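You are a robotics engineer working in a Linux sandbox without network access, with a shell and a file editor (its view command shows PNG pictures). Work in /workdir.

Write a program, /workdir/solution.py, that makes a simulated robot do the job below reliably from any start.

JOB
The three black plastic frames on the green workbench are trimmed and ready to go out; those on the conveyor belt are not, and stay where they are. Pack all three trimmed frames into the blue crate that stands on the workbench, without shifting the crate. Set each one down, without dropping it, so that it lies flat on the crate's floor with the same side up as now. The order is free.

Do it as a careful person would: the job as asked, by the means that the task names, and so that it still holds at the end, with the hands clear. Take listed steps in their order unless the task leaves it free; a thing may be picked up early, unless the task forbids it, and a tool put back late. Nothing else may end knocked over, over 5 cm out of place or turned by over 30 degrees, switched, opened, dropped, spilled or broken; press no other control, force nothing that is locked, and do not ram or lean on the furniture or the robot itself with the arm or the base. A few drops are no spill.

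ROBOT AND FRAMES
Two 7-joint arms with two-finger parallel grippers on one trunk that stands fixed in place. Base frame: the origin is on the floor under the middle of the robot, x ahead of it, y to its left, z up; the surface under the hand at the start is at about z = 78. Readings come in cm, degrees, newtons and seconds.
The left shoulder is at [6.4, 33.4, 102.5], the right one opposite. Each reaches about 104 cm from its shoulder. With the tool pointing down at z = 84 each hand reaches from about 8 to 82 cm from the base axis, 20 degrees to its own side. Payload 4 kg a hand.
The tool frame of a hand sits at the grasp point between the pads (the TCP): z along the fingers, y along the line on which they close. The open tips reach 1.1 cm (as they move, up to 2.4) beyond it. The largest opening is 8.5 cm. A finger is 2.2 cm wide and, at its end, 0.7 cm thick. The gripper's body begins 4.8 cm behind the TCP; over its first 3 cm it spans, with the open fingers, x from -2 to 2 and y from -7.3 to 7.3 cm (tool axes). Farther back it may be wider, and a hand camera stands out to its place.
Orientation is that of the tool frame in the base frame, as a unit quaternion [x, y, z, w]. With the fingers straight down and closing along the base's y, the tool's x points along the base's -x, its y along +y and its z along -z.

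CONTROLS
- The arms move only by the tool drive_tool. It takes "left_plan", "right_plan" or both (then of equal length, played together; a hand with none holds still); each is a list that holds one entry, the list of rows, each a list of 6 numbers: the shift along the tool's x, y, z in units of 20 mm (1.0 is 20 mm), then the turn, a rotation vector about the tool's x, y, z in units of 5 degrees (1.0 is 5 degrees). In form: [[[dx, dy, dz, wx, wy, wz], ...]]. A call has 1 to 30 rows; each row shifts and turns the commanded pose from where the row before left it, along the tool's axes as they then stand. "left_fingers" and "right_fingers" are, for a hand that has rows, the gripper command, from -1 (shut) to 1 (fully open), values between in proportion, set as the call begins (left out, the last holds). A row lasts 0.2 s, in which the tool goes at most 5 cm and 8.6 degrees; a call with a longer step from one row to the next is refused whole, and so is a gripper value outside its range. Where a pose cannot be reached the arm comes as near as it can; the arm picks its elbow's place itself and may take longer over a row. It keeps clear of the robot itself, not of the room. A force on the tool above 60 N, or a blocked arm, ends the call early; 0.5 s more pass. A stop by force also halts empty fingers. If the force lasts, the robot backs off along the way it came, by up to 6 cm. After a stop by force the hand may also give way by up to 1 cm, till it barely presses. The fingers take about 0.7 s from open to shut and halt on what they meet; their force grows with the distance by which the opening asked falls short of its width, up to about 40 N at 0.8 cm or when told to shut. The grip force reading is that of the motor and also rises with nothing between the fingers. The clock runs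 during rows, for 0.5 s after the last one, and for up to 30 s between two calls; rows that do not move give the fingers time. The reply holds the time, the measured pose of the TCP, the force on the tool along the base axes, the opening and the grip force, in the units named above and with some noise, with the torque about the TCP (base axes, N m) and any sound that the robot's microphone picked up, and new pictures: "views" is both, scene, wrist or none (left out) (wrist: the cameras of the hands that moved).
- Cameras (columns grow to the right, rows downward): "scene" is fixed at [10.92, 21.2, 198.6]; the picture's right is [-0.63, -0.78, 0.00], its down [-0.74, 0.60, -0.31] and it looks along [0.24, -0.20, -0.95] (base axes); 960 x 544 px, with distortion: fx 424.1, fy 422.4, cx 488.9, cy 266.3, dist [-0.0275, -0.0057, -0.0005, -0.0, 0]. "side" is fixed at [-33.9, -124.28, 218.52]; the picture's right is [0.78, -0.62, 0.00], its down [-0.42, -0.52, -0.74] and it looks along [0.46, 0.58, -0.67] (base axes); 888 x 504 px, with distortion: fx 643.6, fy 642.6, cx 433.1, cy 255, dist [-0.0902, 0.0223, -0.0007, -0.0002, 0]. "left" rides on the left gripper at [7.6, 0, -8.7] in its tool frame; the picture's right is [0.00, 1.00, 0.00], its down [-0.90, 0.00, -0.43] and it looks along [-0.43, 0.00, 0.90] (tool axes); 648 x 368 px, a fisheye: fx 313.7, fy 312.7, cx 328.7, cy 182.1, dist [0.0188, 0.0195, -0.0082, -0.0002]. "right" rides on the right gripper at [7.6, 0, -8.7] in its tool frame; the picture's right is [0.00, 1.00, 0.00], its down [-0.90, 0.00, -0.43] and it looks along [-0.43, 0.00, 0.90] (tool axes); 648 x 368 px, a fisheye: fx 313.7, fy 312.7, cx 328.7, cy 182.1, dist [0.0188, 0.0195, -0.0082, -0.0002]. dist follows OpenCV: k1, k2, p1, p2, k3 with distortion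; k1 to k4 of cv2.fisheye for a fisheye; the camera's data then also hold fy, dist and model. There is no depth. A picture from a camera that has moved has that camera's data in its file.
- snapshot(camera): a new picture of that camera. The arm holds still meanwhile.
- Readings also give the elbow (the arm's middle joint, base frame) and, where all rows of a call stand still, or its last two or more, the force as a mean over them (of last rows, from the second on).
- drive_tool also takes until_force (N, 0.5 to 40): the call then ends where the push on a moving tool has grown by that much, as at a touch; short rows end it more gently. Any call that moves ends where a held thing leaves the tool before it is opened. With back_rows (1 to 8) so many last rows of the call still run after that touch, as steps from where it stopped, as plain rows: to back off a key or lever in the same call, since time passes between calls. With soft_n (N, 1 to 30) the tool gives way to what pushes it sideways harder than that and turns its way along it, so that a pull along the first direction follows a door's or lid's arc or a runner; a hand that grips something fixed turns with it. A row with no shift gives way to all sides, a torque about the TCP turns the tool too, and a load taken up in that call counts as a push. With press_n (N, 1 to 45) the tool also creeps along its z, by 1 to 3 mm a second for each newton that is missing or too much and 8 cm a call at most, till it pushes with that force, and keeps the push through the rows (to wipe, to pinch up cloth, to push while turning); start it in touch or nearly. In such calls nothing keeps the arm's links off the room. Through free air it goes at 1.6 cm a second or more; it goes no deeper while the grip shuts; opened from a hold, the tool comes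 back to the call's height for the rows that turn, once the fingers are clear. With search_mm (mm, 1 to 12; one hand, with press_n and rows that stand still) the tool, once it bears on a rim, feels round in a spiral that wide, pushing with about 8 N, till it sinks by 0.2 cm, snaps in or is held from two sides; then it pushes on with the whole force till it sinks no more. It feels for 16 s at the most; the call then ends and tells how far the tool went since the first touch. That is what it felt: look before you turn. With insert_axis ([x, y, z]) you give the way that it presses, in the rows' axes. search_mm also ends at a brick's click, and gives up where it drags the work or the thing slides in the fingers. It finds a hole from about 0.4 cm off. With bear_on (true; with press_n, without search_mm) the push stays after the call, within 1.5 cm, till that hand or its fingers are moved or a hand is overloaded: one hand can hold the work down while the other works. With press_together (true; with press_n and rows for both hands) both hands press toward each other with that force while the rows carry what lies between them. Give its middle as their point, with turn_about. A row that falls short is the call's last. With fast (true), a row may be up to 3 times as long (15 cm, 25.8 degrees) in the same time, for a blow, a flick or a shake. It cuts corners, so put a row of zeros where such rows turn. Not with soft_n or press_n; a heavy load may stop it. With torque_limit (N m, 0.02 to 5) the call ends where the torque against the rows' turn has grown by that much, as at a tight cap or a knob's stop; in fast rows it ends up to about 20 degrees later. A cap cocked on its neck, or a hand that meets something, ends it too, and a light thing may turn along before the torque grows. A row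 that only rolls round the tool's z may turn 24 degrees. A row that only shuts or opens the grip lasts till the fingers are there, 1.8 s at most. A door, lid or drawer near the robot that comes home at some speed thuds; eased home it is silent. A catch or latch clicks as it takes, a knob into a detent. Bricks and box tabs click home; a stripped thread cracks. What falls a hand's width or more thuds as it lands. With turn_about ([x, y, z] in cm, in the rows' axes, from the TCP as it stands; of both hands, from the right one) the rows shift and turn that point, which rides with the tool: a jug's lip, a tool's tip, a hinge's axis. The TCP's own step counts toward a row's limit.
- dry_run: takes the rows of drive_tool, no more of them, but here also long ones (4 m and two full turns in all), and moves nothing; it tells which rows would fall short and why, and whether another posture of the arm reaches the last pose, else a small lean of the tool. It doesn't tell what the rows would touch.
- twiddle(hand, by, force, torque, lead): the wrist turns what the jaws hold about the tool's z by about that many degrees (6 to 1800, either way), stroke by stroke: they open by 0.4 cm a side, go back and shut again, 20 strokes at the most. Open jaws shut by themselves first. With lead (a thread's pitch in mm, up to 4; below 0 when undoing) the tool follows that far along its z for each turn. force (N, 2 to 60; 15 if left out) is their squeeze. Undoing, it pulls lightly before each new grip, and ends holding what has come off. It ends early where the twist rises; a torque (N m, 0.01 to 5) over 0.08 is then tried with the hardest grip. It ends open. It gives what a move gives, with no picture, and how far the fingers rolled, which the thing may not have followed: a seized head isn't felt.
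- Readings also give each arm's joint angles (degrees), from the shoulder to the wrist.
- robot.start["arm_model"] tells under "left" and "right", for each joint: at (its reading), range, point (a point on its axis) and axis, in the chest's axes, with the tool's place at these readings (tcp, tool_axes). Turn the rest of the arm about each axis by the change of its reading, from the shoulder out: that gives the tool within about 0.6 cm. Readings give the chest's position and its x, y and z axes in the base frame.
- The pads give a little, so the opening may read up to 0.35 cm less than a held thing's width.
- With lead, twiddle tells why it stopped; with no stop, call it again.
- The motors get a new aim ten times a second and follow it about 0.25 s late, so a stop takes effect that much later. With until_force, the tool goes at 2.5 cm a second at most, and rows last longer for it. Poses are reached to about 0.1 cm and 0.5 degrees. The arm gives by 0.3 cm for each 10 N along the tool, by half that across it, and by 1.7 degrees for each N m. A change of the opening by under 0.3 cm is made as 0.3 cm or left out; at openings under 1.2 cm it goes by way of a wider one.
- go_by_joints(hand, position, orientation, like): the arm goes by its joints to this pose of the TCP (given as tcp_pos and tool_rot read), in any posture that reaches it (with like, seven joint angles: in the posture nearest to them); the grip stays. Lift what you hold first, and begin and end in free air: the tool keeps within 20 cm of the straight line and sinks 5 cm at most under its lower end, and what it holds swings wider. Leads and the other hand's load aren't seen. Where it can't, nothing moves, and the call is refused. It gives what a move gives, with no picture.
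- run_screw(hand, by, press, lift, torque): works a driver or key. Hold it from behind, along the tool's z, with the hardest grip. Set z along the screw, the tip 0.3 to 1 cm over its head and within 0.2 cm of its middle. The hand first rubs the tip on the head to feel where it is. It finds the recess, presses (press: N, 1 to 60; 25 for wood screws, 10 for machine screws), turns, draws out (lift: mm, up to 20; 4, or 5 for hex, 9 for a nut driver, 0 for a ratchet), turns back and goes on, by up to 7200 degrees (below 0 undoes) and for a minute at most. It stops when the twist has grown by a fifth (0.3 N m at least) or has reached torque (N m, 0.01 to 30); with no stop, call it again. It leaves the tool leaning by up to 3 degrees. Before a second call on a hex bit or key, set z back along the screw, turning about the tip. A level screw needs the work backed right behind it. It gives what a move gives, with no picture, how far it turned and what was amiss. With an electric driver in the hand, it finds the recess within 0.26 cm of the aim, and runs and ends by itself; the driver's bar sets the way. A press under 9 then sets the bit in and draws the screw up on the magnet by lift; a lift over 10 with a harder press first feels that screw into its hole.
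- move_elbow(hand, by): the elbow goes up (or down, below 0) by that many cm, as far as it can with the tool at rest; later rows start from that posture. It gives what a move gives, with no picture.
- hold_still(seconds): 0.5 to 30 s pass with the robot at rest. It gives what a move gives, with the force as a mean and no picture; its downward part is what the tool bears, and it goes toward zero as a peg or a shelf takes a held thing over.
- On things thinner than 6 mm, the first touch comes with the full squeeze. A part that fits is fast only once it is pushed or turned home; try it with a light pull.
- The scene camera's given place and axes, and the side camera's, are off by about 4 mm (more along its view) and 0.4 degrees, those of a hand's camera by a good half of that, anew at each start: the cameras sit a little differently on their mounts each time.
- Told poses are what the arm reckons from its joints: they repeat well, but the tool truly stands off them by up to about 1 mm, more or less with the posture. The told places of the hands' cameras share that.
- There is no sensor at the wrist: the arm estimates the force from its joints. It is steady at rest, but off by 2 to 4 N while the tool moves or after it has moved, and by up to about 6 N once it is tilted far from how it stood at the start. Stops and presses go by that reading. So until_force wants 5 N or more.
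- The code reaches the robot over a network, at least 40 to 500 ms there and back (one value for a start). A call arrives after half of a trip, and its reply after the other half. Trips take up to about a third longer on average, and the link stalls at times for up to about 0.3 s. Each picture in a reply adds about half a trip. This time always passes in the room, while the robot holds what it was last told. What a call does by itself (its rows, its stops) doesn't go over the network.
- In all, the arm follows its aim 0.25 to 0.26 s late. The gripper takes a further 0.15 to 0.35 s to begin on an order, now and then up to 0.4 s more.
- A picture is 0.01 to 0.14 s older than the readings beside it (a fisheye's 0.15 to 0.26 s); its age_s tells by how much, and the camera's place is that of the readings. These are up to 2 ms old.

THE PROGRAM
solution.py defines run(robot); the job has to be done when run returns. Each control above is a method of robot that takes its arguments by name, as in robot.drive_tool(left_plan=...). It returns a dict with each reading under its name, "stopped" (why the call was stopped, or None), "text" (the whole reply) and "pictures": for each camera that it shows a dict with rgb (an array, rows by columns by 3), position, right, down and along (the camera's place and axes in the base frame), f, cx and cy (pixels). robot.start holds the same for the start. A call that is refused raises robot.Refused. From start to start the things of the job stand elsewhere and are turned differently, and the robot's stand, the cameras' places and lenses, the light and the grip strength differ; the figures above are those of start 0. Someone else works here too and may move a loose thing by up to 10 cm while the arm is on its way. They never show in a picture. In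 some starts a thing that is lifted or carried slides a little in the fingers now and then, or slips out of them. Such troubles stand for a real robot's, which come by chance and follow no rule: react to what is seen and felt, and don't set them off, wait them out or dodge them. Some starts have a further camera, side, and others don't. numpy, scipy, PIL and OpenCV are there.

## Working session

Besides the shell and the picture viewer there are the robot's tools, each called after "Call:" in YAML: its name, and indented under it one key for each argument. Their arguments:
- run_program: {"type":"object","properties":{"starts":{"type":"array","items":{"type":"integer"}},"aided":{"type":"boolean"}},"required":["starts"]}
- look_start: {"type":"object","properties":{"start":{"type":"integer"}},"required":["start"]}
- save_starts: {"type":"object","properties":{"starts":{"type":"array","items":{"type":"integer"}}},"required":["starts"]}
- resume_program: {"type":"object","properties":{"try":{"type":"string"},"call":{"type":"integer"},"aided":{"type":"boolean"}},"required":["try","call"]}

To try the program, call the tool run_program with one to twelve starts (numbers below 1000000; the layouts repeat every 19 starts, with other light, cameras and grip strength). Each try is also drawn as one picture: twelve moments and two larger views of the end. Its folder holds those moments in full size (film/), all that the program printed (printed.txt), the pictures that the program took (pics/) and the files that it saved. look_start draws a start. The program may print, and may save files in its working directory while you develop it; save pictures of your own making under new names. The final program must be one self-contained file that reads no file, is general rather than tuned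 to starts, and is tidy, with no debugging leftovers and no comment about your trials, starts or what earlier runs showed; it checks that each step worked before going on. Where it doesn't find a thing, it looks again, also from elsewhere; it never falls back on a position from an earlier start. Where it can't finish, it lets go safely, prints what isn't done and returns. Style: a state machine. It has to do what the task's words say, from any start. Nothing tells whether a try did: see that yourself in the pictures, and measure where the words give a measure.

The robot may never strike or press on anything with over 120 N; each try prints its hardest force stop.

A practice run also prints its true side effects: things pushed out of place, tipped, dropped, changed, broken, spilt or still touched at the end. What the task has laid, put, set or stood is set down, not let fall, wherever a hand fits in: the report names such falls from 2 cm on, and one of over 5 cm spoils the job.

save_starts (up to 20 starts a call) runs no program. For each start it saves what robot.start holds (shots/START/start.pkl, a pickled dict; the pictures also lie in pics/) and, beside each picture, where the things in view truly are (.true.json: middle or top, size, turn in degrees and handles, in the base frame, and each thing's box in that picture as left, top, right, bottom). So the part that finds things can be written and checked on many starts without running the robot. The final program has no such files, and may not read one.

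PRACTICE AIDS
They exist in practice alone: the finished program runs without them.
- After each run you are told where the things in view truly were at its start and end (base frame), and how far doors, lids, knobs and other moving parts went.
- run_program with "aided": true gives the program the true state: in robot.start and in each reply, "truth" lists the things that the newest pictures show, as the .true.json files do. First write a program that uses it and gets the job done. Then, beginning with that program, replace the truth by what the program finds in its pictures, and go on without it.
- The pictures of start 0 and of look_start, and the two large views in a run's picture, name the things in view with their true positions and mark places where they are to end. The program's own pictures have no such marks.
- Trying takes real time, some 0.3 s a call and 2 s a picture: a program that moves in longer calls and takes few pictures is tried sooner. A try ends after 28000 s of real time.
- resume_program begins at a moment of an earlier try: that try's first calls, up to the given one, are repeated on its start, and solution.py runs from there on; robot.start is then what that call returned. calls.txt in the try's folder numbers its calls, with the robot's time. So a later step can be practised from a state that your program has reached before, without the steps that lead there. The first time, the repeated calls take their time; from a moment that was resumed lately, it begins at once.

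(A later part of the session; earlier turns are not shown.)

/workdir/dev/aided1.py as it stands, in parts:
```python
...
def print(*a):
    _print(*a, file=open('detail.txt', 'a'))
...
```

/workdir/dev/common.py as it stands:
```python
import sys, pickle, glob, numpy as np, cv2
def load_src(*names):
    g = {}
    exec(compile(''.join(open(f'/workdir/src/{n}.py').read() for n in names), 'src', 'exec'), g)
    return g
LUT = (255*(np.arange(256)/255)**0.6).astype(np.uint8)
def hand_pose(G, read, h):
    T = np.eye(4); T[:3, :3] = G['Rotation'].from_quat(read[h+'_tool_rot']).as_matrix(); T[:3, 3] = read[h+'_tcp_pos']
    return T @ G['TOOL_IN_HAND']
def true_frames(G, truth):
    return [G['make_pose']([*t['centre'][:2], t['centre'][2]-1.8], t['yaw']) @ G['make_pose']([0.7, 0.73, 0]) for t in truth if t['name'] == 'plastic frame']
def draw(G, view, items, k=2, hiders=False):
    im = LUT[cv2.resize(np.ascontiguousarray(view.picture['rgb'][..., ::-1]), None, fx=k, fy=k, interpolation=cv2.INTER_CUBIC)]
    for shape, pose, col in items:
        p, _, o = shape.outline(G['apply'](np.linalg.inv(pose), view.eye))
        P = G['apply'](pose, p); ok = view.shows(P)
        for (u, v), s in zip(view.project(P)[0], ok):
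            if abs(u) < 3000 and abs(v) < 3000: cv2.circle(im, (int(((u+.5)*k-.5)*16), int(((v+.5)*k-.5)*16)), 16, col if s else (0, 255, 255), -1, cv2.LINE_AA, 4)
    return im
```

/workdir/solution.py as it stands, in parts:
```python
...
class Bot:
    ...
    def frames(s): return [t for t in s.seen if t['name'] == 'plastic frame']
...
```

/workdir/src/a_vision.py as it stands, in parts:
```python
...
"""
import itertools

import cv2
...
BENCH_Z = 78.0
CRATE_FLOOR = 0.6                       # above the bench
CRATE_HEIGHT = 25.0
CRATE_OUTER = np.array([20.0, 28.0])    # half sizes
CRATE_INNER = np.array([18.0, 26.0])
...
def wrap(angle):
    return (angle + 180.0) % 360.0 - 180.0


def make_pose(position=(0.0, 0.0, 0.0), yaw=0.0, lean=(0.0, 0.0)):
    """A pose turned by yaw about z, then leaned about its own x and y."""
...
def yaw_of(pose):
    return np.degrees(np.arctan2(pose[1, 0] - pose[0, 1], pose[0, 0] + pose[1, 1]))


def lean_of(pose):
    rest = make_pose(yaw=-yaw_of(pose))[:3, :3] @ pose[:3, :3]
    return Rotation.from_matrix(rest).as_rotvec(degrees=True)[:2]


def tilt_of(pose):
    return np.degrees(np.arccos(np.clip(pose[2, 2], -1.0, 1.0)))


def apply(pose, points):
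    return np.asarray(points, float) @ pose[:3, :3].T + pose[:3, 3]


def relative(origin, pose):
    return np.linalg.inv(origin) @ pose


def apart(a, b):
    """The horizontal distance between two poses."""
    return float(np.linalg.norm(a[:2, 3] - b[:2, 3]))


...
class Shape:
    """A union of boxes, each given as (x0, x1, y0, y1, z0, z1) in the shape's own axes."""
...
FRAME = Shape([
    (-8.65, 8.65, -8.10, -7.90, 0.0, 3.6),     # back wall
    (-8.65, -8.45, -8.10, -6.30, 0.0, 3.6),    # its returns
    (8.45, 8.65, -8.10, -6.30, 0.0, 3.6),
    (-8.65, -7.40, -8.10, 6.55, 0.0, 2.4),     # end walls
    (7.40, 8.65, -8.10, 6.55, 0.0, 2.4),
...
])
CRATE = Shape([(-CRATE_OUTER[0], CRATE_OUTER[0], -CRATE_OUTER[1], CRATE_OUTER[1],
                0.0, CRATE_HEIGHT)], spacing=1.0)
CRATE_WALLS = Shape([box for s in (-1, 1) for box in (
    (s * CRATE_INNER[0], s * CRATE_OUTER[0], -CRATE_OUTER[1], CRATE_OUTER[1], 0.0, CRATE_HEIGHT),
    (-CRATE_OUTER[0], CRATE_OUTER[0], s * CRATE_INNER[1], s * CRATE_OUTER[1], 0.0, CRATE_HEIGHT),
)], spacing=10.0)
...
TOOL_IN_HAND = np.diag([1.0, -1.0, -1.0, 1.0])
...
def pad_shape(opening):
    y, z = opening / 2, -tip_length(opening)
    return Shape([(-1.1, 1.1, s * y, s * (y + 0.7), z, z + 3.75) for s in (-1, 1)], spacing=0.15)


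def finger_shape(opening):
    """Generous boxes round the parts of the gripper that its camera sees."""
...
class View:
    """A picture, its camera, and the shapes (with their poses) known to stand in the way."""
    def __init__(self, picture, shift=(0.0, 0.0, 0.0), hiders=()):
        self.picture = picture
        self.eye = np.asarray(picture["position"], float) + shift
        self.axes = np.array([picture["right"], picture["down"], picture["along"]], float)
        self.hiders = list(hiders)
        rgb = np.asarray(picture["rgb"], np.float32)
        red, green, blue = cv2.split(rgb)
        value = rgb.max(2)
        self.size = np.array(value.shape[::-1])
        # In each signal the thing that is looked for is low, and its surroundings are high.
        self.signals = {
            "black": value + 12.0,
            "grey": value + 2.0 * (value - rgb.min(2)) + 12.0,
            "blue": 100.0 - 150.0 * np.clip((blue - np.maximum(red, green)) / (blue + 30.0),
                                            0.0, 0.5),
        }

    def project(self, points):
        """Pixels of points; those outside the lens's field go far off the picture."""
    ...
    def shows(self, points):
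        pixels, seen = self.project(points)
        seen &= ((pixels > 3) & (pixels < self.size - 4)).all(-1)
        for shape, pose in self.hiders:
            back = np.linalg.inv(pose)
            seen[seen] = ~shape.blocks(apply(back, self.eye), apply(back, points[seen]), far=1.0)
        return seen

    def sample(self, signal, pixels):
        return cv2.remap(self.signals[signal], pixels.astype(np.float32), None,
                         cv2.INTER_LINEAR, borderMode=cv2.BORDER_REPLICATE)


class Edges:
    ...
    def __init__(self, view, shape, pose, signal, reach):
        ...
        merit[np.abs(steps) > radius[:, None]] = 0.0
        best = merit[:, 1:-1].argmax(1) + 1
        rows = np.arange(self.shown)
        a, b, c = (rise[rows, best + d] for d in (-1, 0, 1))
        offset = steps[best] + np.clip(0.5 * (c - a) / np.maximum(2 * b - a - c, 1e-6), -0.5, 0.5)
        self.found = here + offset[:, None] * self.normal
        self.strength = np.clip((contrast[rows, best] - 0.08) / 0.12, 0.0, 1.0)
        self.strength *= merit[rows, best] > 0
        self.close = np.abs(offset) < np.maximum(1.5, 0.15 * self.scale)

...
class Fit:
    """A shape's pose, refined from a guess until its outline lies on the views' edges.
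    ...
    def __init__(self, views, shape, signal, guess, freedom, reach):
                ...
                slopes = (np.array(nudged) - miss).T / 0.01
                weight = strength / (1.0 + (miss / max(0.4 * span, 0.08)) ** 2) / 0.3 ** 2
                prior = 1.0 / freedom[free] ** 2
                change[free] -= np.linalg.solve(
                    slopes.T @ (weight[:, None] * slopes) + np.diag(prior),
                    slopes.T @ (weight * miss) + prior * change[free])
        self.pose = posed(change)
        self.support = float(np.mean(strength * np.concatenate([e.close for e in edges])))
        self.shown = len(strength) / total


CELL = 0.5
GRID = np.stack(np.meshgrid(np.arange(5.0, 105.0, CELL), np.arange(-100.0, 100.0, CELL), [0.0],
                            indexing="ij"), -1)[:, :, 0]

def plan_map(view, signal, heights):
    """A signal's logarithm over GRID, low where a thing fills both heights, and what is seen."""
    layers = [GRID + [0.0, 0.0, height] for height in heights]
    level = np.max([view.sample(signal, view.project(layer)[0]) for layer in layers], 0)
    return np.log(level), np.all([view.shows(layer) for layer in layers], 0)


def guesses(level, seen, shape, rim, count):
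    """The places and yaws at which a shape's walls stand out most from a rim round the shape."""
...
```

```bash
cd /workdir; python - <<'EOF'
p='src/a_vision.py'; s=open(p).read()
s=s.replace('''import itertools
''','''import dataclasses
import enum
import itertools
''')
s=s.replace('''CRATE = Shape([(-CRATE_OUTER[0], CRATE_OUTER[0], -CRATE_OUTER[1], CRATE_OUTER[1],
                0.0, CRATE_HEIGHT)], spacing=1.0)
''','''FRAME_CENTRE = np.array([0.0, -0.78, 0.0])
CRATE = Shape([(-x, x, -y, y, 0.0, CRATE_HEIGHT) for x, y in [CRATE_OUTER - 0.4]]
              + [(-x, x, -y, y, 20.0, CRATE_HEIGHT) for x, y in [CRATE_OUTER]], spacing=1.0)
''')
s=s.replace('''                                            0.0, 0.5),
''','''                                            0.0, 0.5),
            "cool": (np.minimum(green, blue) - red) / (green + 30.0),
''')
s=s.replace("np.maximum(1.5, 0.15 * self.scale)","np.maximum(1.5, 0.75 * reach * self.scale)")
s=s.replace("        self.shown = len(strength) / total\n","""        self.shown = len(strength) / total

    @property
    def score(self):
        return self.support * self.shown
""")
s=s.replace("layers = [GRID + [0.0, 0.0, height] for height in heights]","layers = [GRID + [0.0, 0.0, BENCH_Z + height] for height in heights]")
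s+='''

def fit_crate(views, guess):
    fit = Fit(views, CRATE, "blue", guess, (3.0, 3.0, 0.0, 0.0, 0.0, 6.0), 3.0)
    return fit.pose if fit.support > 0.45 else None


def find_crate(views):
    """The crate's pose, with its x pointing away from the robot, or None."""
    maps = [plan_map(view, "blue", (1.0, CRATE_HEIGHT - 1.0)) for view in views]
    count = np.sum([seen for _, seen in maps], 0)
    level = np.sum([level * seen for level, seen in maps], 0) / np.maximum(count, 1)
    for place, yaw in guesses(level, count > 0, CRATE, 5.0, 1):
        return fit_crate(views, make_pose([*place, BENCH_Z], wrap(2 * yaw) / 2))
    return None


def in_crate(crate, pose):
    return bool((np.abs(relative(crate, pose)[:2, 3]) < CRATE_INNER).all())


def ground_z(crate, pose):
    return BENCH_Z + CRATE_FLOOR * in_crate(crate, pose)


def off_the_belt(view, pose):
    """Whether the ground round a frame is the teal mat or the blue crate, not the olive belt."""
    angles = np.radians(np.arange(0.0, 360.0, 5.0))
    ring = apply(pose, FRAME_CENTRE + 13.0 * np.stack([np.cos(angles), np.sin(angles), 0 * angles], 1))
    cool = view.sample("cool", view.project(ring)[0][None])[0][view.shows(ring)]
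    return len(cool) > 0 and np.mean(cool > 0.06) > 0.35


def fit_frame(view, guess):
    return Fit([view], FRAME, "black", guess, (2.0, 2.0, 0.0, 0.0, 0.0, 8.0), 1.5)


def find_frames(view, crate):
    """The fits of all frames that a view shows on the bench or in the crate."""
    fits = []
    for place, yaw in guesses(*plan_map(view, "grey", (0.3, 2.0)), FRAME, 2.0, 8):
        guess = make_pose([*place, 0.0], yaw)
        guess[2, 3] = ground_z(crate, guess)
        fits += [fit_frame(view, guess), fit_frame(view, guess @ make_pose(2 * FRAME_CENTRE, 180.0))]
    found = []
    for fit in sorted(fits, key=lambda fit: -fit.score):
        if (fit.support > 0.6 and fit.score > 0.5 and off_the_belt(view, fit.pose)
                and all(apart(fit.pose, other.pose) > 12.0 for other in found)):
            found.append(fit)
    return found


def locate_frame(view, crate, last):
    """The pose of the frame that was last seen at a pose, or None."""
    fits = [fit_frame(view, last)]
    if fits[0].support < 0.8:
        fits += [fit for fit in find_frames(view, crate) if apart(fit.pose, last) < 13.0]
    best = max(fits, key=lambda fit: fit.score)
    return best.pose if best.support > 0.6 and best.shown > 0.3 else None
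'''
open(p,'w').write(s)
EOF
cat > src/b_arm.py <<'EOF'


# ---------------------------------------------------------------- arms

TRAVEL_Z = BENCH_Z + CRATE_HEIGHT + 8.0     # a carried frame clears the crate's rim
HOME_Z = TRAVEL_Z + 7.0
WRIST = np.array([0.0, 0.0, 31.0])          # in the hand's axes
REACH = 71.0                                # from the shoulder to the wrist
NEAREST = 24.0                              # the same, horizontally, at the bench's height
WIDE, NARROW = 8.5, 2.3                     # openings; the narrow one fits beside the middle rib
TOUCH = 6.0                                 # N
HAND = Shape([
    (-2.0, 2.0, -6.7, 6.7, 0.0, 9.0),       # gripper
    (0.0, 10.0, -1.3, 1.3, 8.0, 11.0),      # camera
    (-5.4, 8.0, -4.6, 4.6, 9.0, 31.0),      # wrist
], spacing=1.0)


def at_height(pose, z):
    raised = pose.copy()
    raised[2, 3] = z
    return raised


def turn_between(a, b):
    return np.degrees(Rotation.from_matrix(relative(a, b)[:3, :3]).magnitude())


def alike(a, b, distance, angle):
    return np.linalg.norm(a[:3, 3] - b[:3, 3]) < distance and turn_between(a, b) < angle


class Arm:
    """One arm with its gripper and camera."""

    def __init__(self, robot, name):
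        self.robot, self.name = robot, name
        self.side = 1.0 if name == "left" else -1.0
        self.reply = robot.start
        self.shoulder = np.add(robot.start["chest position"],
                               robot.start["arm_model"][name]["point"][1])
        self.home = self.outward(23.0, 35.0, HOME_Z)
        self.camera_shift = None

    def reading(self, key):
        return self.reply[f"{self.name}_{key}"]

    @property
    def pose(self):
        tool = make_pose(self.reading("tcp_pos"))
        tool[:3, :3] = Rotation.from_quat(self.reading("tool_rot")).as_matrix()
        return tool @ TOOL_IN_HAND

    @property
    def opening(self):
        return self.reading("finger_gap")

    @property
    def holding(self):
        return 0.8 < self.opening < 1.7

    def outward(self, bearing, radius, z):
        """The pose at a bearing (to the arm's own side) and radius from the shoulder."""
        pose = make_pose([*self.shoulder[:2], z], self.side * bearing)
        return pose @ make_pose([radius, 0.0, 0.0])

    def bearing(self, pose):
        x, y = pose[:2, 3] - self.shoulder[:2]
        return np.degrees(np.arctan2(y, x))

    def twist(self, pose):
        """About where the last joint stands at a pose."""
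        return wrap(yaw_of(pose) - self.bearing(pose))

    def lacking(self, pose, nearest=0.0):
        """The horizontal shift that would bring the wrist into reach at a pose."""
        *flat, up = apply(pose, WRIST) - self.shoulder
        radius = np.linalg.norm(flat)
        allowed = np.clip(radius, nearest, np.sqrt(max(REACH ** 2 - up ** 2, nearest ** 2)))
        return np.array([*flat, 0.0]) * (allowed / radius - 1.0)

    def leaned(self, pose):
        """The pose, leaned about the TCP as far as it takes to reach it."""
        turn = np.cross([0.0, 0.0, 1.0], self.lacking(pose, NEAREST)) / WRIST[2]
        result = pose.copy()
        result[:3, :3] = Rotation.from_rotvec(turn).as_matrix() @ pose[:3, :3]
        return result

    def drive(self, rows, **options):
        self.reply = self.robot.drive_tool(**{f"{self.name}_plan": [rows]}, **options)

    def move(self, goal, step=4.0, **options):
        """Go straight to the nearest pose in reach, easing in and out; True on arrival."""
        goal = make_pose(self.lacking(goal)) @ goal
        here = self.pose
        if alike(here, goal, 0.05, 0.2):
            return True
        wound = self.bearing(here) - self.side * self.reading("joint angles")[6]
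        start = np.r_[here[:3, 3], wound + wrap(yaw_of(here) - wound), lean_of(here)]
        way = np.r_[goal[:3, 3], self.bearing(goal) + self.twist(goal), lean_of(goal)] - start
        count = int(np.ceil(max(np.linalg.norm(way[:3]) / step, np.linalg.norm(way[3:]) / 7.0))) + 1
        weights = np.ones(count)
        weights[[0, -1]] = 0.5
        rows = []
        for share in np.cumsum(weights) / weights.sum():
            values = start + share * way
            there = make_pose(values[:3], values[3], values[4:])
            row = relative(here @ TOOL_IN_HAND, there @ TOOL_IN_HAND)
            turn = Rotation.from_matrix(row[:3, :3]).as_rotvec(degrees=True)
            rows.append(np.r_[row[:3, 3] / 2.0, turn / 5.0].tolist())
            here = there
        for first in range(0, count, 30):
            self.drive(rows[first:first + 30], **options)
            if self.reply["stopped"]:
                return False
        return alike(self.pose, goal, 0.6, 3.0)

    def feel(self, goal):
        """Move slowly, and stop at a touch; True on arrival."""
        return self.move(goal, step=0.5, until_force=TOUCH)

    def rise(self):
        """Go straight up to the travelling height, if the hand is below it."""
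        here = self.pose
        return here[2, 3] > TRAVEL_Z - 1.0 or self.move(at_height(here, TRAVEL_Z), step=3.0)

    def set_opening(self, width):
        self.drive([[0.0] * 6], **{f"{self.name}_fingers": 2.0 * width / WIDE - 1.0})

    def unfold(self):
        """Go home from any start, into the posture with the elbow up and the wrist unwound."""
        self.rise()
        here = self.pose
        place = self.outward(self.side * self.bearing(here), 40.0, HOME_Z + 1.0)[:3, 3]
        self.move(make_pose(place, yaw_of(here)), keep_twist=True)

    def go_home(self):
        return self.rise() and self.move(self.home)

    def look(self, hiders=()):
        """Let the arm settle, and take a picture with its camera."""
        self.drive([[0.0] * 6], views="wrist")
        pose = self.pose
        shift = np.zeros(3) if self.camera_shift is None else pose[:3, :3] @ self.camera_shift
        return View(self.reply["pictures"][self.name], shift,
                    [(finger_shape(self.opening), pose), *hiders])
EOF
cd dev; cat > t8.py <<'EOF'
from common import *
import time
G = load_src('a_vision'); globals().update(G)
def share(view,pose):
    angles = np.radians(np.arange(0.0, 360.0, 5.0))
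    ring = apply(pose, FRAME_CENTRE + 13.0 * np.stack([np.cos(angles), np.sin(angles), 0 * angles], 1))
    cool = view.sample("cool", view.project(ring)[0][None])[0][view.shows(ring)]
    return np.mean(cool>0.06), np.median(cool), np.percentile(cool,75)
G['off_the_belt']=lambda v,p: True
B=[];M=[]
for run in sorted(glob.glob('/workdir/runs/00[89]_*')):
    L = pickle.load(open(run+'/log.pkl', 'rb'))
    cr = [t for l in L for t in l['truth'] if t['name']=='blue crate'][0]; cr = cr.get('top', cr.get('centre'))
    CP = make_pose([cr[0],cr[1],78])
    for i,l in enumerate(L):
        if l['tag'] not in ('survey','hover','scene','pre'): continue
        h=l['cam']; hid=[(CRATE_WALLS,CP)]
        if h!='scene': hid.append((finger_shape(l['read'][h+'_finger_gap']), hand_pose(G,l['read'],h)))
        v = View(l['pic'], hiders=hid)
        for T in true_frames(G,l['truth']):
            f=fit_frame(v,T)
            if f.score>.45: M.append((*share(v,T),run[-7:],i,l['tag']))
        if h!='right' and l['tag']!='pre':
            for f in find_frames(v,CP):
                if f.pose[1,3]>cr[1]+62: B.append((*share(v,f.pose),run[-7:],i,l['tag']))
print(len(M),len(B))
for m in sorted(M)[:8]: print('mat',np.round(m[:3],2),m[3:])
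for m in sorted(B)[-8:]: print('belt',np.round(m[:3],2),m[3:])
EOF
python t8.py
```

```text
189 11
mat [0.51 0.07 0.2 ] ('_start6', 1, 'survey')
mat [0.53 0.07 0.25] ('_start6', 26, 'pre')
mat [0.54 0.14 0.22] ('_start5', 16, 'pre')
mat [0.54 0.24 0.41] ('_start1', 6, 'pre')
mat [0.56 0.11 0.29] ('_start8', 0, 'scene')
mat [0.56 0.1  0.33] ('_start5', 16, 'pre')
mat [0.58 0.11 0.26] ('_start3', 2, 'survey')
mat [0.6  0.22 0.29] ('_start1', 2, 'survey')
belt [ 0.   -0.1  -0.07] ('_start3', 2, 'survey')
belt [ 0.   -0.1  -0.08] ('_start6', 0, 'scene')
belt [ 0.   -0.09 -0.07] ('_start7', 2, 'survey')
belt [ 0.   -0.07 -0.05] ('_start8', 0, 'scene')
belt [ 0.   -0.06 -0.03] ('_start1', 2, 'survey')
belt [ 0.   -0.05 -0.03] ('start10', 5, 'hover')
belt [ 0.   -0.04 -0.02] ('start10', 2, 'survey')
belt [0.02 0.01 0.03] ('_start9', 2, 'survey')
```

```bash
cd /workdir; python - <<'EOF'
p='src/a_vision.py'; s=open(p).read()
old=s[s.index("def off_the_belt("):s.index("def fit_frame(")]
new='''def off_the_belt(view, pose):
    """Whether the ground round a frame is the teal mat or the blue crate, not the olive belt."""
    ring = apply(pose, [FRAME_CENTRE + apply(make_pose(yaw=angle), [13.0, 0.0, 0.0])
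                        for angle in range(0, 360, 5)])
    cool = view.sample("cool", view.project(ring)[0][None])[0][view.shows(ring)]
    return len(cool) > 0 and np.percentile(cool, 75) > 0.12


'''
s=s.replace(old,new)
s+='''

def locate_held(view, hand, held):
    """A gripped frame's pose in the hand's axes, starting from the last one known, or None."""
    best = None
    for pitch, slide in itertools.product((0.0, 10.0, -10.0, 20.0, -20.0), (0.0, 2.0, -2.0)):
        guess = hand @ make_pose([slide, 0.0, 0.0], 0.0, (0.0, pitch)) @ held
        fit = Fit([view], FRAME, "black", guess, (1.5, 0.3, 0.7, 2.0, 10.0, 2.0), 1.2)
        if fit.shown > 0.2 and (best is None or fit.support > best.support):
            best = fit
        if best and best.support > 0.8:
            break
    return relative(hand, best.pose) if best and best.support > 0.55 else None


def lies_flat(crate, pose):
    return tilt_of(pose) < 4.0 and abs(pose[2, 3] - ground_z(crate, pose)) < 0.7
'''
open(p,'w').write(s)
p='src/b_arm.py'; s=open(p).read()
s=s.replace('''        count = int(np.ceil(max(np''','''        if abs(wrap(way[3])) < 20.0:
            way[3] = wrap(way[3])
        count = int(np.ceil(max(np''')
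s=s.replace('''        self.move(make_pose(place, yaw_of(here)), keep_twist=True)
''','''        self.move(make_pose(place, yaw_of(here)))
        tool = Rotation.from_matrix((self.home @ TOOL_IN_HAND)[:3, :3])
        try:
            self.reply = self.robot.go_by_joints(
                hand=self.name, position=self.home[:3, 3].tolist(),
                orientation=tool.as_quat().tolist(),
                like=[-float(self.bearing(self.home)), 10.0, 0.0, 80.0, 0.0, 90.0, 0.0])
        except self.robot.Refused:
            pass
        return self.go_home()
''')
open(p,'w').write(s)
EOF
grep -n "like=" dev/aided1.py; python - <<'EOF'
import pickle
L=pickle.load(open('/workdir/runs/009_start3/log.pkl','rb'))
for l in L[:5]: print(l['read']['left_joint angles'], l['read']['left_tcp_pos'], l['read']['right_joint angles'], l['read']['right_tcp_pos'])
print(L[9]['read']['text'])
EOF
```

```text
56:        b.last = robot.go_by_joints(hand=h, position=home[h], orientation=list(Rot.from_matrix(down_rot(180+a)).as_quat()), like=[a if h == 'right' else -a, 10, 0, 80, 0, 90, 0])
[-15.9, 4.2, 5.5, 77.6, -0.5, 98.4, 1.3] [38.02, 44.97, 118.03] [-24.6, 6.9, 4.3, 74.5, -0.5, 98.6, 1.2] [37.98, -50.0, 117.98]
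[-15.8, 3.8, 5.4, 78.0, -0.2, 97.9, 1.1] [38.02, 45.0, 118.0] [-24.6, 6.9, 4.3, 74.5, -0.5, 98.6, 1.2] [37.98, -50.0, 117.98]
[-12.7, 39.7, -1.3, 35.7, 0.6, 104.8, 0.4] [61.93, 44.95, 111.86] [-24.6, 6.9, 4.3, 74.5, -0.5, 98.6, 1.2] [37.97, -50.01, 117.98]
[-20.5, 4.2, -0.1, 77.4, 0.2, 98.4, 8.9] [38.03, 44.9, 118.08] [-24.6, 6.9, 4.3, 74.5, -0.5, 98.6, 1.2] [37.99, -49.99, 117.98]
[-20.5, 4.2, -0.1, 77.4, 0.2, 98.4, 8.9] [38.03, 44.9, 118.09] [-17.3, 42.8, -1.2, 29.5, 0.8, 107.6, 0.5] [62.07, -49.96, 112.0]
time_s: 52.0
left_tcp_pos: [35.71, 46.68, 111.04]
left_tool_rot: [0.911, 0.413, -0.001, 0.0]
left_wrist_force: [1.4, -1.2, -1.3]
left_wrist_torque: [0.17, 0.27, -0.19]
left_finger_gap: 1.19
left_gripper_force: 35.6
left_joint angles: [-20.2, 1.8, 4.9, 92.9, -0.2, 85.4, -23.6]
left_elbow: [7.11, 34.0, 144.49]
right_tcp_pos: [37.96, -49.87, 118.12]
right_tool_rot: [0.99, -0.141, -0.001, 0.003]
right_wrist_force: [3.4, -0.6, -2.9]
right_wrist_torque: [-0.02, 0.48, -0.07]
right_finger_gap: 8.53
right_gripper_force: 0.0
right_joint angles: [-27.6, 7.0, 0.3, 74.2, 0.3, 98.9, 11.6]
right_elbow: [10.3, -35.82, 144.21]
left joints allow a turn about the tool's z of: [200.0, -150.0]
chest position: [0.01, -0.0, 102.47]
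chest axes: [[1.0, 0.0, 0.0], [0.0, 1.0, 0.0], [0.0, 0.0, 1.0]]
```

```bash
cd /workdir; sed -i 's/like=\[-float(self.bearing(self.home)), 10.0/like=[-self.side * float(self.bearing(self.home)), 10.0/' src/b_arm.py
cat > src/c_job.py <<'EOF'


# ---------------------------------------------------------------- the job

FRAME_COUNT = 3
GRIP_HEIGHT = 2.85                          # of the TCP over a frame's underside
GRIPS = [(along, turn) for along in (0.3, 1.8, -1.2) for turn in (0.0, 180.0)]
PLACES = [np.array([-4.0, y, CRATE_FLOOR]) for y in (-16.5, 0.0, 16.5)]     # in the crate's axes
LOOKOUTS = [                                # bearing, radius and height, for each round of search
    [(23.0, 35.0, HOME_Z), (14.0, 57.0, TRAVEL_Z + 1.0)],
    [(-15.0, 48.0, HOME_Z), (5.0, 30.0, HOME_Z), (45.0, 45.0, HOME_Z), (30.0, 57.0, TRAVEL_Z)],
    [(-35.0, 35.0, HOME_Z), (0.0, 57.0, TRAVEL_Z), (20.0, 45.0, TRAVEL_Z), (60.0, 35.0, HOME_Z)],
]
MOST_FAILURES = 5                           # for each frame
MOST_STEPS = 300


class State(enum.Enum):
    UNFOLD = enum.auto()
    SURVEY = enum.auto()
    CHOOSE = enum.auto()
    CALIBRATE = enum.auto()
    HOVER = enum.auto()
    ALIGN = enum.auto()
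    GRIP = enum.auto()
    LIFT = enum.auto()
    CARRY = enum.auto()
    LOWER = enum.auto()
    RELEASE = enum.auto()
    BACK_OFF = enum.auto()
    PUT_BACK = enum.auto()
    INSPECT = enum.auto()
    DONE = enum.auto()


@dataclasses.dataclass(eq=False)
class Frame:
    pose: np.ndarray
    packed: bool = False
    failures: int = 0
    bad_grips: list = dataclasses.field(default_factory=list)


def wall_clearance(crate, hand):
    """How far a hand that comes straight down to a pose stays from the crate's walls."""
    points = apply(relative(crate, hand), HAND.edge_samples[:, 0])
    flat = np.abs(points[points[:, 2] < CRATE_HEIGHT + 1.0, :2])
    return np.maximum((flat - CRATE_OUTER).max(1), (CRATE_INNER - flat).min(1)).min()


def overlap(a, b):
    """Whether frames at two poses would come within half a cm of each other."""
    points = apply(relative(a, b), FRAME.edge_samples[:, 0])[:, :2]
    low, high = FRAME.low.min(0)[:2] - 0.5, FRAME.high.max(0)[:2] + 0.5
    return bool(((points > low) & (points < high)).all(1).any())


class Job:
    """The state machine. Each state is a method that returns the next state."""

    def __init__(self, robot):
        self.robot = robot
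        self.arms = [Arm(robot, "left"), Arm(robot, "right")]
        self.crate = None
        self.scene_shift = np.zeros(3)      # makes the scene camera agree with the hands'
        self.frames = []
        self.rounds = 0                     # of search, since the last frame was packed
        self.arm = None                     # the rest describes the transfer under way
        self.frame = None
        self.grip_choice = None
        self.place = None
        self.held = None                    # the frame's pose in the hand's axes

    def run(self):
        state = State.UNFOLD
        try:
            for _ in range(MOST_STEPS):
                state = getattr(self, state.name.lower())()
                if state is State.DONE:
                    break
        except self.robot.Refused as refusal:
            print(f"The robot refused a call: {refusal}")
        self.finish()

    # What is known of the bench.

    def hiders(self):
        return [(CRATE_WALLS, self.crate)] if self.crate is not None else []

    def scene_view(self):
        return View(self.robot.snapshot(camera="scene")["pictures"]["scene"], self.scene_shift)

    def note_frames(self, view):
        """Update the known frames from a view, and add new ones; returns those that it shows."""
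        view.hiders += self.hiders()
        shown = []
        for fit in find_frames(view, self.crate):
            frame = min(self.frames, key=lambda known: apart(known.pose, fit.pose), default=None)
            if frame is None or apart(frame.pose, fit.pose) > 12.0:
                frame = Frame(fit.pose)
                self.frames.append(frame)
            frame.pose = fit.pose
            shown.append(frame)
        return shown

    def note_crate(self, crate):
        """Take on a new pose of the crate; what lies in it has gone along."""
        for frame in self.frames:
            if in_crate(self.crate, frame.pose):
                frame.pose = crate @ relative(self.crate, frame.pose)
        self.crate = crate

    def see_frame(self):
        """Find the chosen frame anew with the hand's camera."""
        pose = locate_frame(self.arm.look(self.hiders()), self.crate, self.frame.pose)
        if pose is not None:
            self.frame.pose = pose
        return pose is not None

    def see_held(self):
        """Check that the frame is still in the fingers, and measure how it sits there."""
        view = self.arm.look()
        held = locate_held(view, self.arm.pose, self.held) if self.arm.holding else None
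        if held is not None:
            self.held = held
        return held is not None

    def failed(self, why):
        print(f"{self.arm.name} hand: {why}")
        self.frame.failures += 1
        return State.BACK_OFF if self.held is None or not self.arm.holding else State.PUT_BACK

    # Planning.

    def grip_pose(self, arm, frame, choice):
        along, turn = choice
        return arm.leaned(frame.pose @ make_pose([along, 0.0, GRIP_HEIGHT], turn))

    def grip_cost(self, arm, frame, choice):
        hand = self.grip_pose(arm, frame, choice)
        clearance, twist = wall_clearance(self.crate, hand), abs(arm.twist(hand))
        lean = tilt_of(relative(frame.pose, hand))
        if clearance < 0.3 or twist > 160.0 or lean > 12.0 or arm.side * hand[1, 3] < -25.0:
            return np.inf
        return (twist / 90.0 + 3.0 * max(2.0 - clearance, 0.0) + abs(choice[0] - GRIPS[0][0])
                + lean / 2.0 + apart(hand, make_pose(arm.shoulder)) / 10.0
                + 5.0 * frame.bad_grips.count(choice))

    def resting_pose(self, arm, place, turn):
        """How a frame is to lie at a place of the crate, held with the camera facing away."""
        poses = [self.crate @ make_pose(place, way - turn) @ make_pose(-FRAME_CENTRE)
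                 for way in (0.0, 180.0)]
        return min(poses, key=lambda pose: abs(arm.twist(pose @ make_pose(yaw=turn))))

    def free_place(self, arm, frame, turn):
        """The arm fills its share of the crate from the far end, so as not to pass over frames."""
        others = [other for other in self.frames if other is not frame]
        free = []
        for place in PLACES:
            pose = self.resting_pose(arm, place, turn)
            if (not any(overlap(pose, other.pose) for other in others)
                    and not arm.lacking(pose @ make_pose([0.0, 0.0, GRIP_HEIGHT])).any()):
                free.append((-arm.side * pose[1, 3], place))
        free.sort(key=lambda entry: entry[0])
        waiting = sum(not other.packed and arm.side * relative(self.crate, other.pose)[1, 3] > 0
                      for other in others)
        return free[min(waiting, len(free) - 1)][1] if free else None

    def plan(self, frame):
        """Choose the arm, the grip and the place for a frame; False if there are none."""
        options = [(self.grip_cost(arm, frame, choice), arm, choice)
                   for arm in self.arms for choice in GRIPS]
        for cost, arm, choice in sorted(options, key=lambda option: option[0]):
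            place = self.free_place(arm, frame, choice[1]) if np.isfinite(cost) else None
            if place is not None:
                if self.arm not in (None, arm):
                    self.arm.go_home()
                self.arm, self.frame, self.grip_choice, self.place = arm, frame, choice, place
                return True
        return False

    @property
    def target(self):
        """The hand's pose for gripping the frame, or, once it is held, for setting it down."""
        if self.held is None:
            return self.grip_pose(self.arm, self.frame, self.grip_choice)
        rest = self.resting_pose(self.arm, self.place, self.grip_choice[1])
        return rest @ np.linalg.inv(self.held)

    def above_target(self, height):
        return make_pose([0.0, 0.0, height]) @ self.target

    # The states.

    def unfold(self):
        """Bring the hands to their own sides of the bench."""
        if all(arm.unfold() for arm in self.arms):
            return State.SURVEY
        print("The arms do not get to their home poses.")
        return State.DONE

    def survey(self):
        """Look over the bench for the crate and the frames, from new places in each round."""
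        if self.rounds == len(LOOKOUTS):
            return State.DONE if self.crate is None else State.INSPECT
        views = []
        for arm in self.arms:
            arm.go_home()
        for arm in self.arms:
            for lookout in LOOKOUTS[self.rounds]:
                arm.move(arm.outward(*lookout))
                views.append(arm.look())
            arm.go_home()
        self.rounds += 1
        scene = self.scene_view()
        rough = find_crate([scene])
        crate = find_crate(views) if rough is None else fit_crate(views, rough)
        if crate is None and rough is None:
            return State.SURVEY
        self.note_crate(rough if crate is None else crate)
        if rough is not None:
            scene.eye = scene.eye + (self.crate - rough)[:3, 3]
            self.scene_shift = self.scene_shift + (self.crate - rough)[:3, 3]
        for view in (scene, *views):
            self.note_frames(view)
        return State.CHOOSE

    def choose(self):
        """Take on the next frame: first any that lies in the crate without having been set down."""
        waiting = [frame for frame in self.frames
                   if not frame.packed and frame.failures < MOST_FAILURES]
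        waiting.sort(key=lambda frame: (not in_crate(self.crate, frame.pose), frame is not self.frame,
                                        frame.pose[1, 3] > 0, frame.pose[0, 3]))
        if sum(frame.packed for frame in self.frames) >= FRAME_COUNT:
            return State.INSPECT
        if any(self.plan(frame) for frame in waiting):
            return State.CALIBRATE if self.arm.camera_shift is None else State.HOVER
        return State.SURVEY

    def calibrate(self):
        """Measure where the hand's camera truly sits, from the finger pads against the crate."""
        arm = self.arm
        place = apply(self.crate, [2.0, arm.side * 12.0, TRAVEL_Z - BENCH_Z])
        arm.move(make_pose(place))
        shifts = []
        for width in (WIDE, NARROW):
            arm.set_opening(width)
            view = arm.look()
            view.hiders = []
            fit = Fit([view], pad_shape(arm.opening), "grey", arm.pose, (0.3, 0.4, 0.3, 0, 0, 0), 0.8)
            if fit.support > 0.4:
                shifts.append(-relative(arm.pose, fit.pose)[:3, 3])
        arm.camera_shift = np.mean(shifts, 0) if shifts else np.zeros(3)
        return State.HOVER

    def hover(self):
        """Go above the frame and look whether it is still there."""
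        before = self.frame.pose
        if not self.arm.move(at_height(self.target, TRAVEL_Z)):
            return self.failed("the way to the frame is not free")
        if not self.see_frame():
            print(f"{self.arm.name} hand: the frame is not where it was seen")
            self.frames.remove(self.frame)
            self.note_frames(self.scene_view())
            return State.CHOOSE
        return State.ALIGN if alike(before, self.frame.pose, 2.5, 8.0) else State.CHOOSE

    def align(self):
        """Come down to just over the frame, and correct until the fingers stand over its rib."""
        arm = self.arm
        arm.set_opening(NARROW)
        if not (arm.move(at_height(self.target, TRAVEL_Z))
                and arm.move(at_height(self.target, BENCH_Z + CRATE_HEIGHT - 3.0))
                and arm.feel(self.above_target(6.0))):
            self.frame.bad_grips.append(self.grip_choice)
            return self.failed("something is in the way beside the frame")
        first = self.frame.pose
        for _ in range(4):
            if not self.see_frame() or not alike(first, self.frame.pose, 1.5, 6.0):
                return self.failed("the frame has moved")
            if alike(arm.pose, self.above_target(6.0), 0.2, 1.5):
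                break
            arm.move(self.above_target(6.0), step=1.0)
        return State.GRIP

    def grip(self):
        """Lower the fingers on both sides of the rib, see that they are there, and shut them."""
        arm, before = self.arm, self.frame.pose
        arrived = arm.feel(self.target)
        if not self.see_frame() or not alike(before, self.frame.pose, 0.8, 4.0):
            return self.failed("the frame has moved")
        if not arrived and arm.pose[2, 3] > self.target[2, 3] + 0.4:
            self.frame.bad_grips.append(self.grip_choice)
            return self.failed("the fingers do not get down beside the rib")
        arm.set_opening(0.0)
        if not arm.holding:
            self.frame.bad_grips.append(self.grip_choice)
            return self.failed("the fingers did not close on the rib")
        along, turn = self.grip_choice
        self.held = np.linalg.inv(make_pose([along, 0.0, GRIP_HEIGHT], turn))
        return State.LIFT

    def lift(self):
        """Lift the frame a little, check the hold, and lift it clear of the crate's rim."""
        arm = self.arm
        if not (arm.move(make_pose([0.0, 0.0, 5.0]) @ arm.pose, step=1.5) and self.see_held()):
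            return self.failed("the frame did not come up in the fingers")
        if not (arm.rise() and arm.holding):
            return self.failed("the frame did not come all the way up")
        return State.CARRY

    def carry(self):
        """Carry the frame over its place, and check that the crate is still beneath it."""
        if not (self.arm.move(at_height(self.target, TRAVEL_Z), step=3.0) and self.see_held()):
            return self.failed("the frame did not arrive over the crate")
        scene = self.scene_view()
        crate = fit_crate([scene], self.crate)
        if crate is None:
            crate = find_crate([scene])
        if crate is not None and not alike(crate, self.crate, 1.0, 2.0):
            print("The crate has been moved.")
            self.note_crate(crate)
            return State.CARRY
        return State.LOWER

    def lower(self):
        """Lower the frame, level, until it is felt and seen to rest on the crate's floor."""
        arm = self.arm
        if not (arm.move(at_height(self.target, TRAVEL_Z), step=3.0)
                and arm.move(at_height(self.target, BENCH_Z + CRATE_HEIGHT - 3.0), step=3.0)):
            return self.failed("the frame did not get into the crate")
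        for _ in range(3):
            if not (arm.move(self.above_target(5.0), step=3.0) and self.see_held()
                    and arm.move(self.above_target(5.0), step=1.0)):
                break
            arm.feel(self.above_target(-1.0))
            if not self.see_held():
                break
            if lies_flat(self.crate, arm.pose @ self.held):
                return State.RELEASE
        return self.failed("the frame did not come to rest on the crate's floor")

    def release(self):
        """Let go, draw the fingers out, and see that the frame lies flat in the crate."""
        arm, frame = self.arm, self.frame
        frame.pose = self.resting_pose(arm, self.place, self.grip_choice[1])
        self.let_go()
        if not (self.see_frame() and in_crate(self.crate, frame.pose)):
            return self.failed("the frame is not seen lying flat after letting go")
        frame.packed = True
        self.rounds = min(self.rounds, 1)
        arm.rise()
        return State.CHOOSE

    def let_go(self):
        self.arm.set_opening(NARROW)
        self.held = None
        self.arm.move(self.arm.pose @ make_pose([0.0, 0.0, 7.0]), step=1.5)

    def back_off(self):
        """Draw the empty hand up, and look for the frame again."""
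        self.let_go()
        self.arm.rise()
        last = self.frame.pose
        if self.frame not in self.note_frames(self.arm.look()):
            self.frames.remove(self.frame)
            self.note_frames(self.scene_view())
        return State.CHOOSE

    def put_back(self):
        """Set the held frame down where it was picked up."""
        arm = self.arm
        origin = self.frame.pose @ np.linalg.inv(self.held)
        if apart(arm.pose, origin) > 2.0:
            arm.rise()
            arm.move(at_height(origin, TRAVEL_Z), step=3.0)
        arm.feel(make_pose([0.0, 0.0, -1.0]) @ origin)
        return State.BACK_OFF

    def inspect(self):
        """Look into the crate: every packed frame has to lie there still."""
        arm = self.arm or self.arms[0]
        arm.rise()
        arm.move(make_pose(apply(self.crate, [-4.0, arm.side * 2.0, HOME_Z - 3.0 - BENCH_Z])))
        shown = self.note_frames(arm.look())
        missing = [frame for frame in self.frames if frame.packed and frame not in shown]
        for frame in missing:
            arm.move(at_height(make_pose(frame.pose[:3, 3]), TRAVEL_Z))
            if frame not in self.note_frames(arm.look()):
                self.frames.remove(frame)
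                return State.CHOOSE
        return State.DONE

    def finish(self):
        """Leave the hands empty and clear, and say what is not done."""
        try:
            if self.held is not None and self.arm.holding:
                self.put_back()
                self.let_go()
            for arm in self.arms:
                arm.go_home()
        except self.robot.Refused as refusal:
            print(f"The hands could not be cleared: {refusal}")
        packed = sum(frame.packed for frame in self.frames)
        if self.crate is None:
            print("Not done: the crate was not found, and no frame is packed.")
        elif packed < FRAME_COUNT:
            print(f"Not done: only {packed} of the {FRAME_COUNT} frames are set down in the crate.")
        else:
            print(f"All {FRAME_COUNT} frames lie flat in the crate.")


def run(robot):
    Job(robot).run()
EOF
cat > dev/hook.py <<'EOF'


# ---- development trace
import pickle as _pickle
_log = []
def _say(*a): print(*a, file=open('detail.txt', 'a'))
class _Proxy:
    def __init__(s, r): s._r = r; s.start = r.start; s.Refused = r.Refused; s.truth = None; s.t = 0; s.state = ''
    def __getattr__(s, n):
        f = getattr(s._r, n)
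        def call(**k):
            r = f(**k); s.t = r.get('time_s', s.t)
            if r.get('pictures'):
                s.truth = r.get('truth')
                for c, p in r['pictures'].items():
                    _log.append(dict(tag=s.state, cam=c, pic=p, truth=r.get('truth'), read={a: b for a, b in r.items() if a not in ('pictures', 'truth')}))
            extra = [l for l in r['text'].split('\n') if not l.startswith(('left_', 'right_', 'time_s', 'chest')) and 'joints allow' not in l and 'changed by as much' not in l]
            if n != 'snapshot' and (r['stopped'] or (extra and not r.get('pictures'))):
                h = 'left' if 'left_plan' in k or k.get('hand') == 'left' else 'right'
                _say('   !', s.t, r['stopped'], [e[:150] for e in extra if e != r['stopped']][:3], r[h+'_tcp_pos'], r[h+'_finger_gap'])
            return r
        return call
def _p(T): return None if T is None else [round(float(v), 2) for v in (*T[:3, 3], yaw_of(T), *lean_of(T))]
def _wrapstate(name):
    f = getattr(Job, name)
    def g(self):
        self.robot.state = name; r = f(self); out = [self.robot.t, name, '->', r.name, '#%d' % len(_log)]
        if name == 'survey': out += [_p(self.crate), self.scene_shift.round(1), [_p(x.pose)[:4] for x in self.frames]]
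        elif name == 'choose' and self.arm: out += [self.arm.name, self.grip_choice, self.place]
        elif name == 'calibrate': out += [self.arm.camera_shift.round(2)]
        elif self.held is not None: out += ['held', _p(self.held), self.arm.opening, self.arm.reading('gripper_force')]
        elif self.frame is not None:
            out += [_p(self.frame.pose)]
            tr = [make_pose([*t['centre'][:2], t['centre'][2]-1.8], t['yaw']) @ make_pose([0.7, 0.73, 0]) for t in self.robot.truth or [] if t['name'] == 'plastic frame']
            if tr: out += ['err', _p(relative(min(tr, key=lambda T: apart(T, self.frame.pose)), self.frame.pose))[:4]]
        _say(*out); return r
    setattr(Job, name, g)
for _s in State:
    if _s is not State.DONE: _wrapstate(_s.name.lower())
def run(robot):
    try: Job(_Proxy(robot)).run()
    finally: _pickle.dump(_log, open('log.pkl', 'wb'))
EOF
cat > dev/build.sh <<'EOF'
#!/bin/bash
cd /workdir; cat src/a_vision.py src/b_arm.py src/c_job.py > solution.py
[ "$1" = dev ] && cat dev/hook.py >> solution.py
python -c "import ast;ast.parse(open('/workdir/solution.py').read())" && wc -l solution.py
EOF
chmod +x dev/build.sh; dev/build.sh dev; df -h /workdir | tail -1
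```

```text
1029 solution.py
/dev/vda        252G  2.3G   79G   3% /
```

Call:
run_program:
  starts: [0,1]
  aided: true

```text
start 0: the program ran to its end; ended at 218 s after 116 calls; force stops 0; side effects: none; picture: runs/010_start0/film.png
truly, at the start (base frame, cm): plastic frame middle [65.3, -57.6, 79.8], turned -5.0 degrees; blue crate top [57.0, 0.0, 78.6], turned -90.0 degrees; plastic frame middle [40.8, -42.0, 79.8], turned 158.0 degrees; plastic frame middle [37.8, 43.1, 79.8], turned 9.0 degrees; blue crate middle [57.0, 0.0, 90.5], turned -90.0 degrees; sprue nippers middle [42.2, -70.2, 78.5], turned -90.0 degrees; black nipper handle middle [46.4, -69.9, 78.5], turned to 20.0 degrees (shut 0.0, open 20.0)
truly, at the end (base frame, cm): plastic frame middle [52.1, -16.4, 80.4], turned 0.0 degrees; blue crate top [57.0, 0.0, 78.6], turned -90.0 degrees; plastic frame middle [53.5, 0.2, 80.4], turned 180.0 degrees; plastic frame middle [51.9, 16.7, 80.4], turned 1.0 degrees; stretch film roll middle [68.0, 51.0, 90.5], turned -90.0 degrees
truly, parts that move: black nipper handle turns from 0 (shut) to 20 (open) degrees: 20 at the start, 20 to 20 on the way, 20 at the end; emergency stop knob slides from 0 (shut) to 7 (open) mm: 0 at the start, 0 to 0 on the way, 0 at the end; stop button slides from 0 (shut) to 4 (open) mm: -0 at the start, -0 to -0 on the way, -0 at the end; start button slides from 0 (shut) to 4 (open) mm: -0 at the start, -0 to -0 on the way, -0 at the end; direction switch turns from -45 (shut) to 45 (open) degrees: -45 at the start, -45 to -45 on the way, -45 at the end; speed dial turns from -130 (shut) to 130 (open) degrees: 0 at the start, 0 to 0 on the way, 0 at the end; eye switch turns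 from -45 (shut) to 45 (open) degrees: -45 at the start, -45 to -45 on the way, -45 at the end; gauge switch slides from 0 (shut) to 18 (open) mm: 0 at the start, 0 to 0 on the way, 0 at the end
All 3 frames lie flat in the crate.

start 1: the program ran to its end; ended at 263 s after 126 calls; force stops 0; side effects: none; picture: runs/010_start1/film.png
truly, at the start (base frame, cm): plastic frame middle [59.8, -55.7, 79.8], turned 66.0 degrees; blue crate top [52.0, 0.0, 78.6], turned -90.0 degrees; plastic frame middle [36.3, -47.5, 79.8], turned -167.0 degrees; plastic frame middle [41.9, 48.4, 79.8], turned 18.0 degrees; blue crate middle [52.0, 0.0, 90.5], turned -90.0 degrees; gauge switch middle [81.0, -51.2, 83.3], slid to 0.0 (shut 0.0, open 1.8); black nipper handle middle [41.3, -69.9, 78.5], turned to 20.0 degrees (shut 0.0, open 20.0); sprue nippers middle [37.1, -70.2, 78.5], turned -90.0 degrees; blue wiping cloth middle [61.4, -77.0, 78.3], its own corners [[55.1, -71.3, 78.1], [55.0, -71.9, 78.3], [55.3, -71.9, 78.4], [55.6, -71.4, 78.6]], 27% lying open
truly, at the end (base frame, cm): plastic frame middle [47.3, -15.9, 80.4], turned 0.0 degrees; blue crate top [52.0, 0.0, 78.6], turned -90.0 degrees; plastic frame middle [48.8, 0.3, 80.4], turned 180.0 degrees; plastic frame middle [47.4, 17.1, 80.4], turned 1.0 degrees; stretch film roll middle [63.0, 51.0, 90.5], turned -90.0 degrees
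truly, parts that move: gauge switch slides from 0 (shut) to 18 (open) mm: 0 at the start, 0 to 0 on the way, 0 at the end; black nipper handle turns from 0 (shut) to 20 (open) degrees: 20 at the start, 20 to 20 on the way, 20 at the end; emergency stop knob slides from 0 (shut) to 7 (open) mm: 0 at the start, 0 to 0 on the way, 0 at the end; stop button slides from 0 (shut) to 4 (open) mm: -0 at the start, -0 to -0 on the way, -0 at the end; start button slides from 0 (shut) to 4 (open) mm: -0 at the start, -0 to -0 on the way, -0 at the end; direction switch turns from -45 (shut) to 45 (open) degrees: -45 at the start, -45 to -45 on the way, -45 at the end; eye switch turns from -45 (shut) to 45 (open) degrees: -45 at the start, -45 to -45 on the way, -45 at the end; speed dial turns from -130 (shut) to 130 (open) degrees: 0 at the start, 0 to 0 on the way, 0 at the end
right hand: the frame has moved
All 3 frames lie flat in the crate.
```

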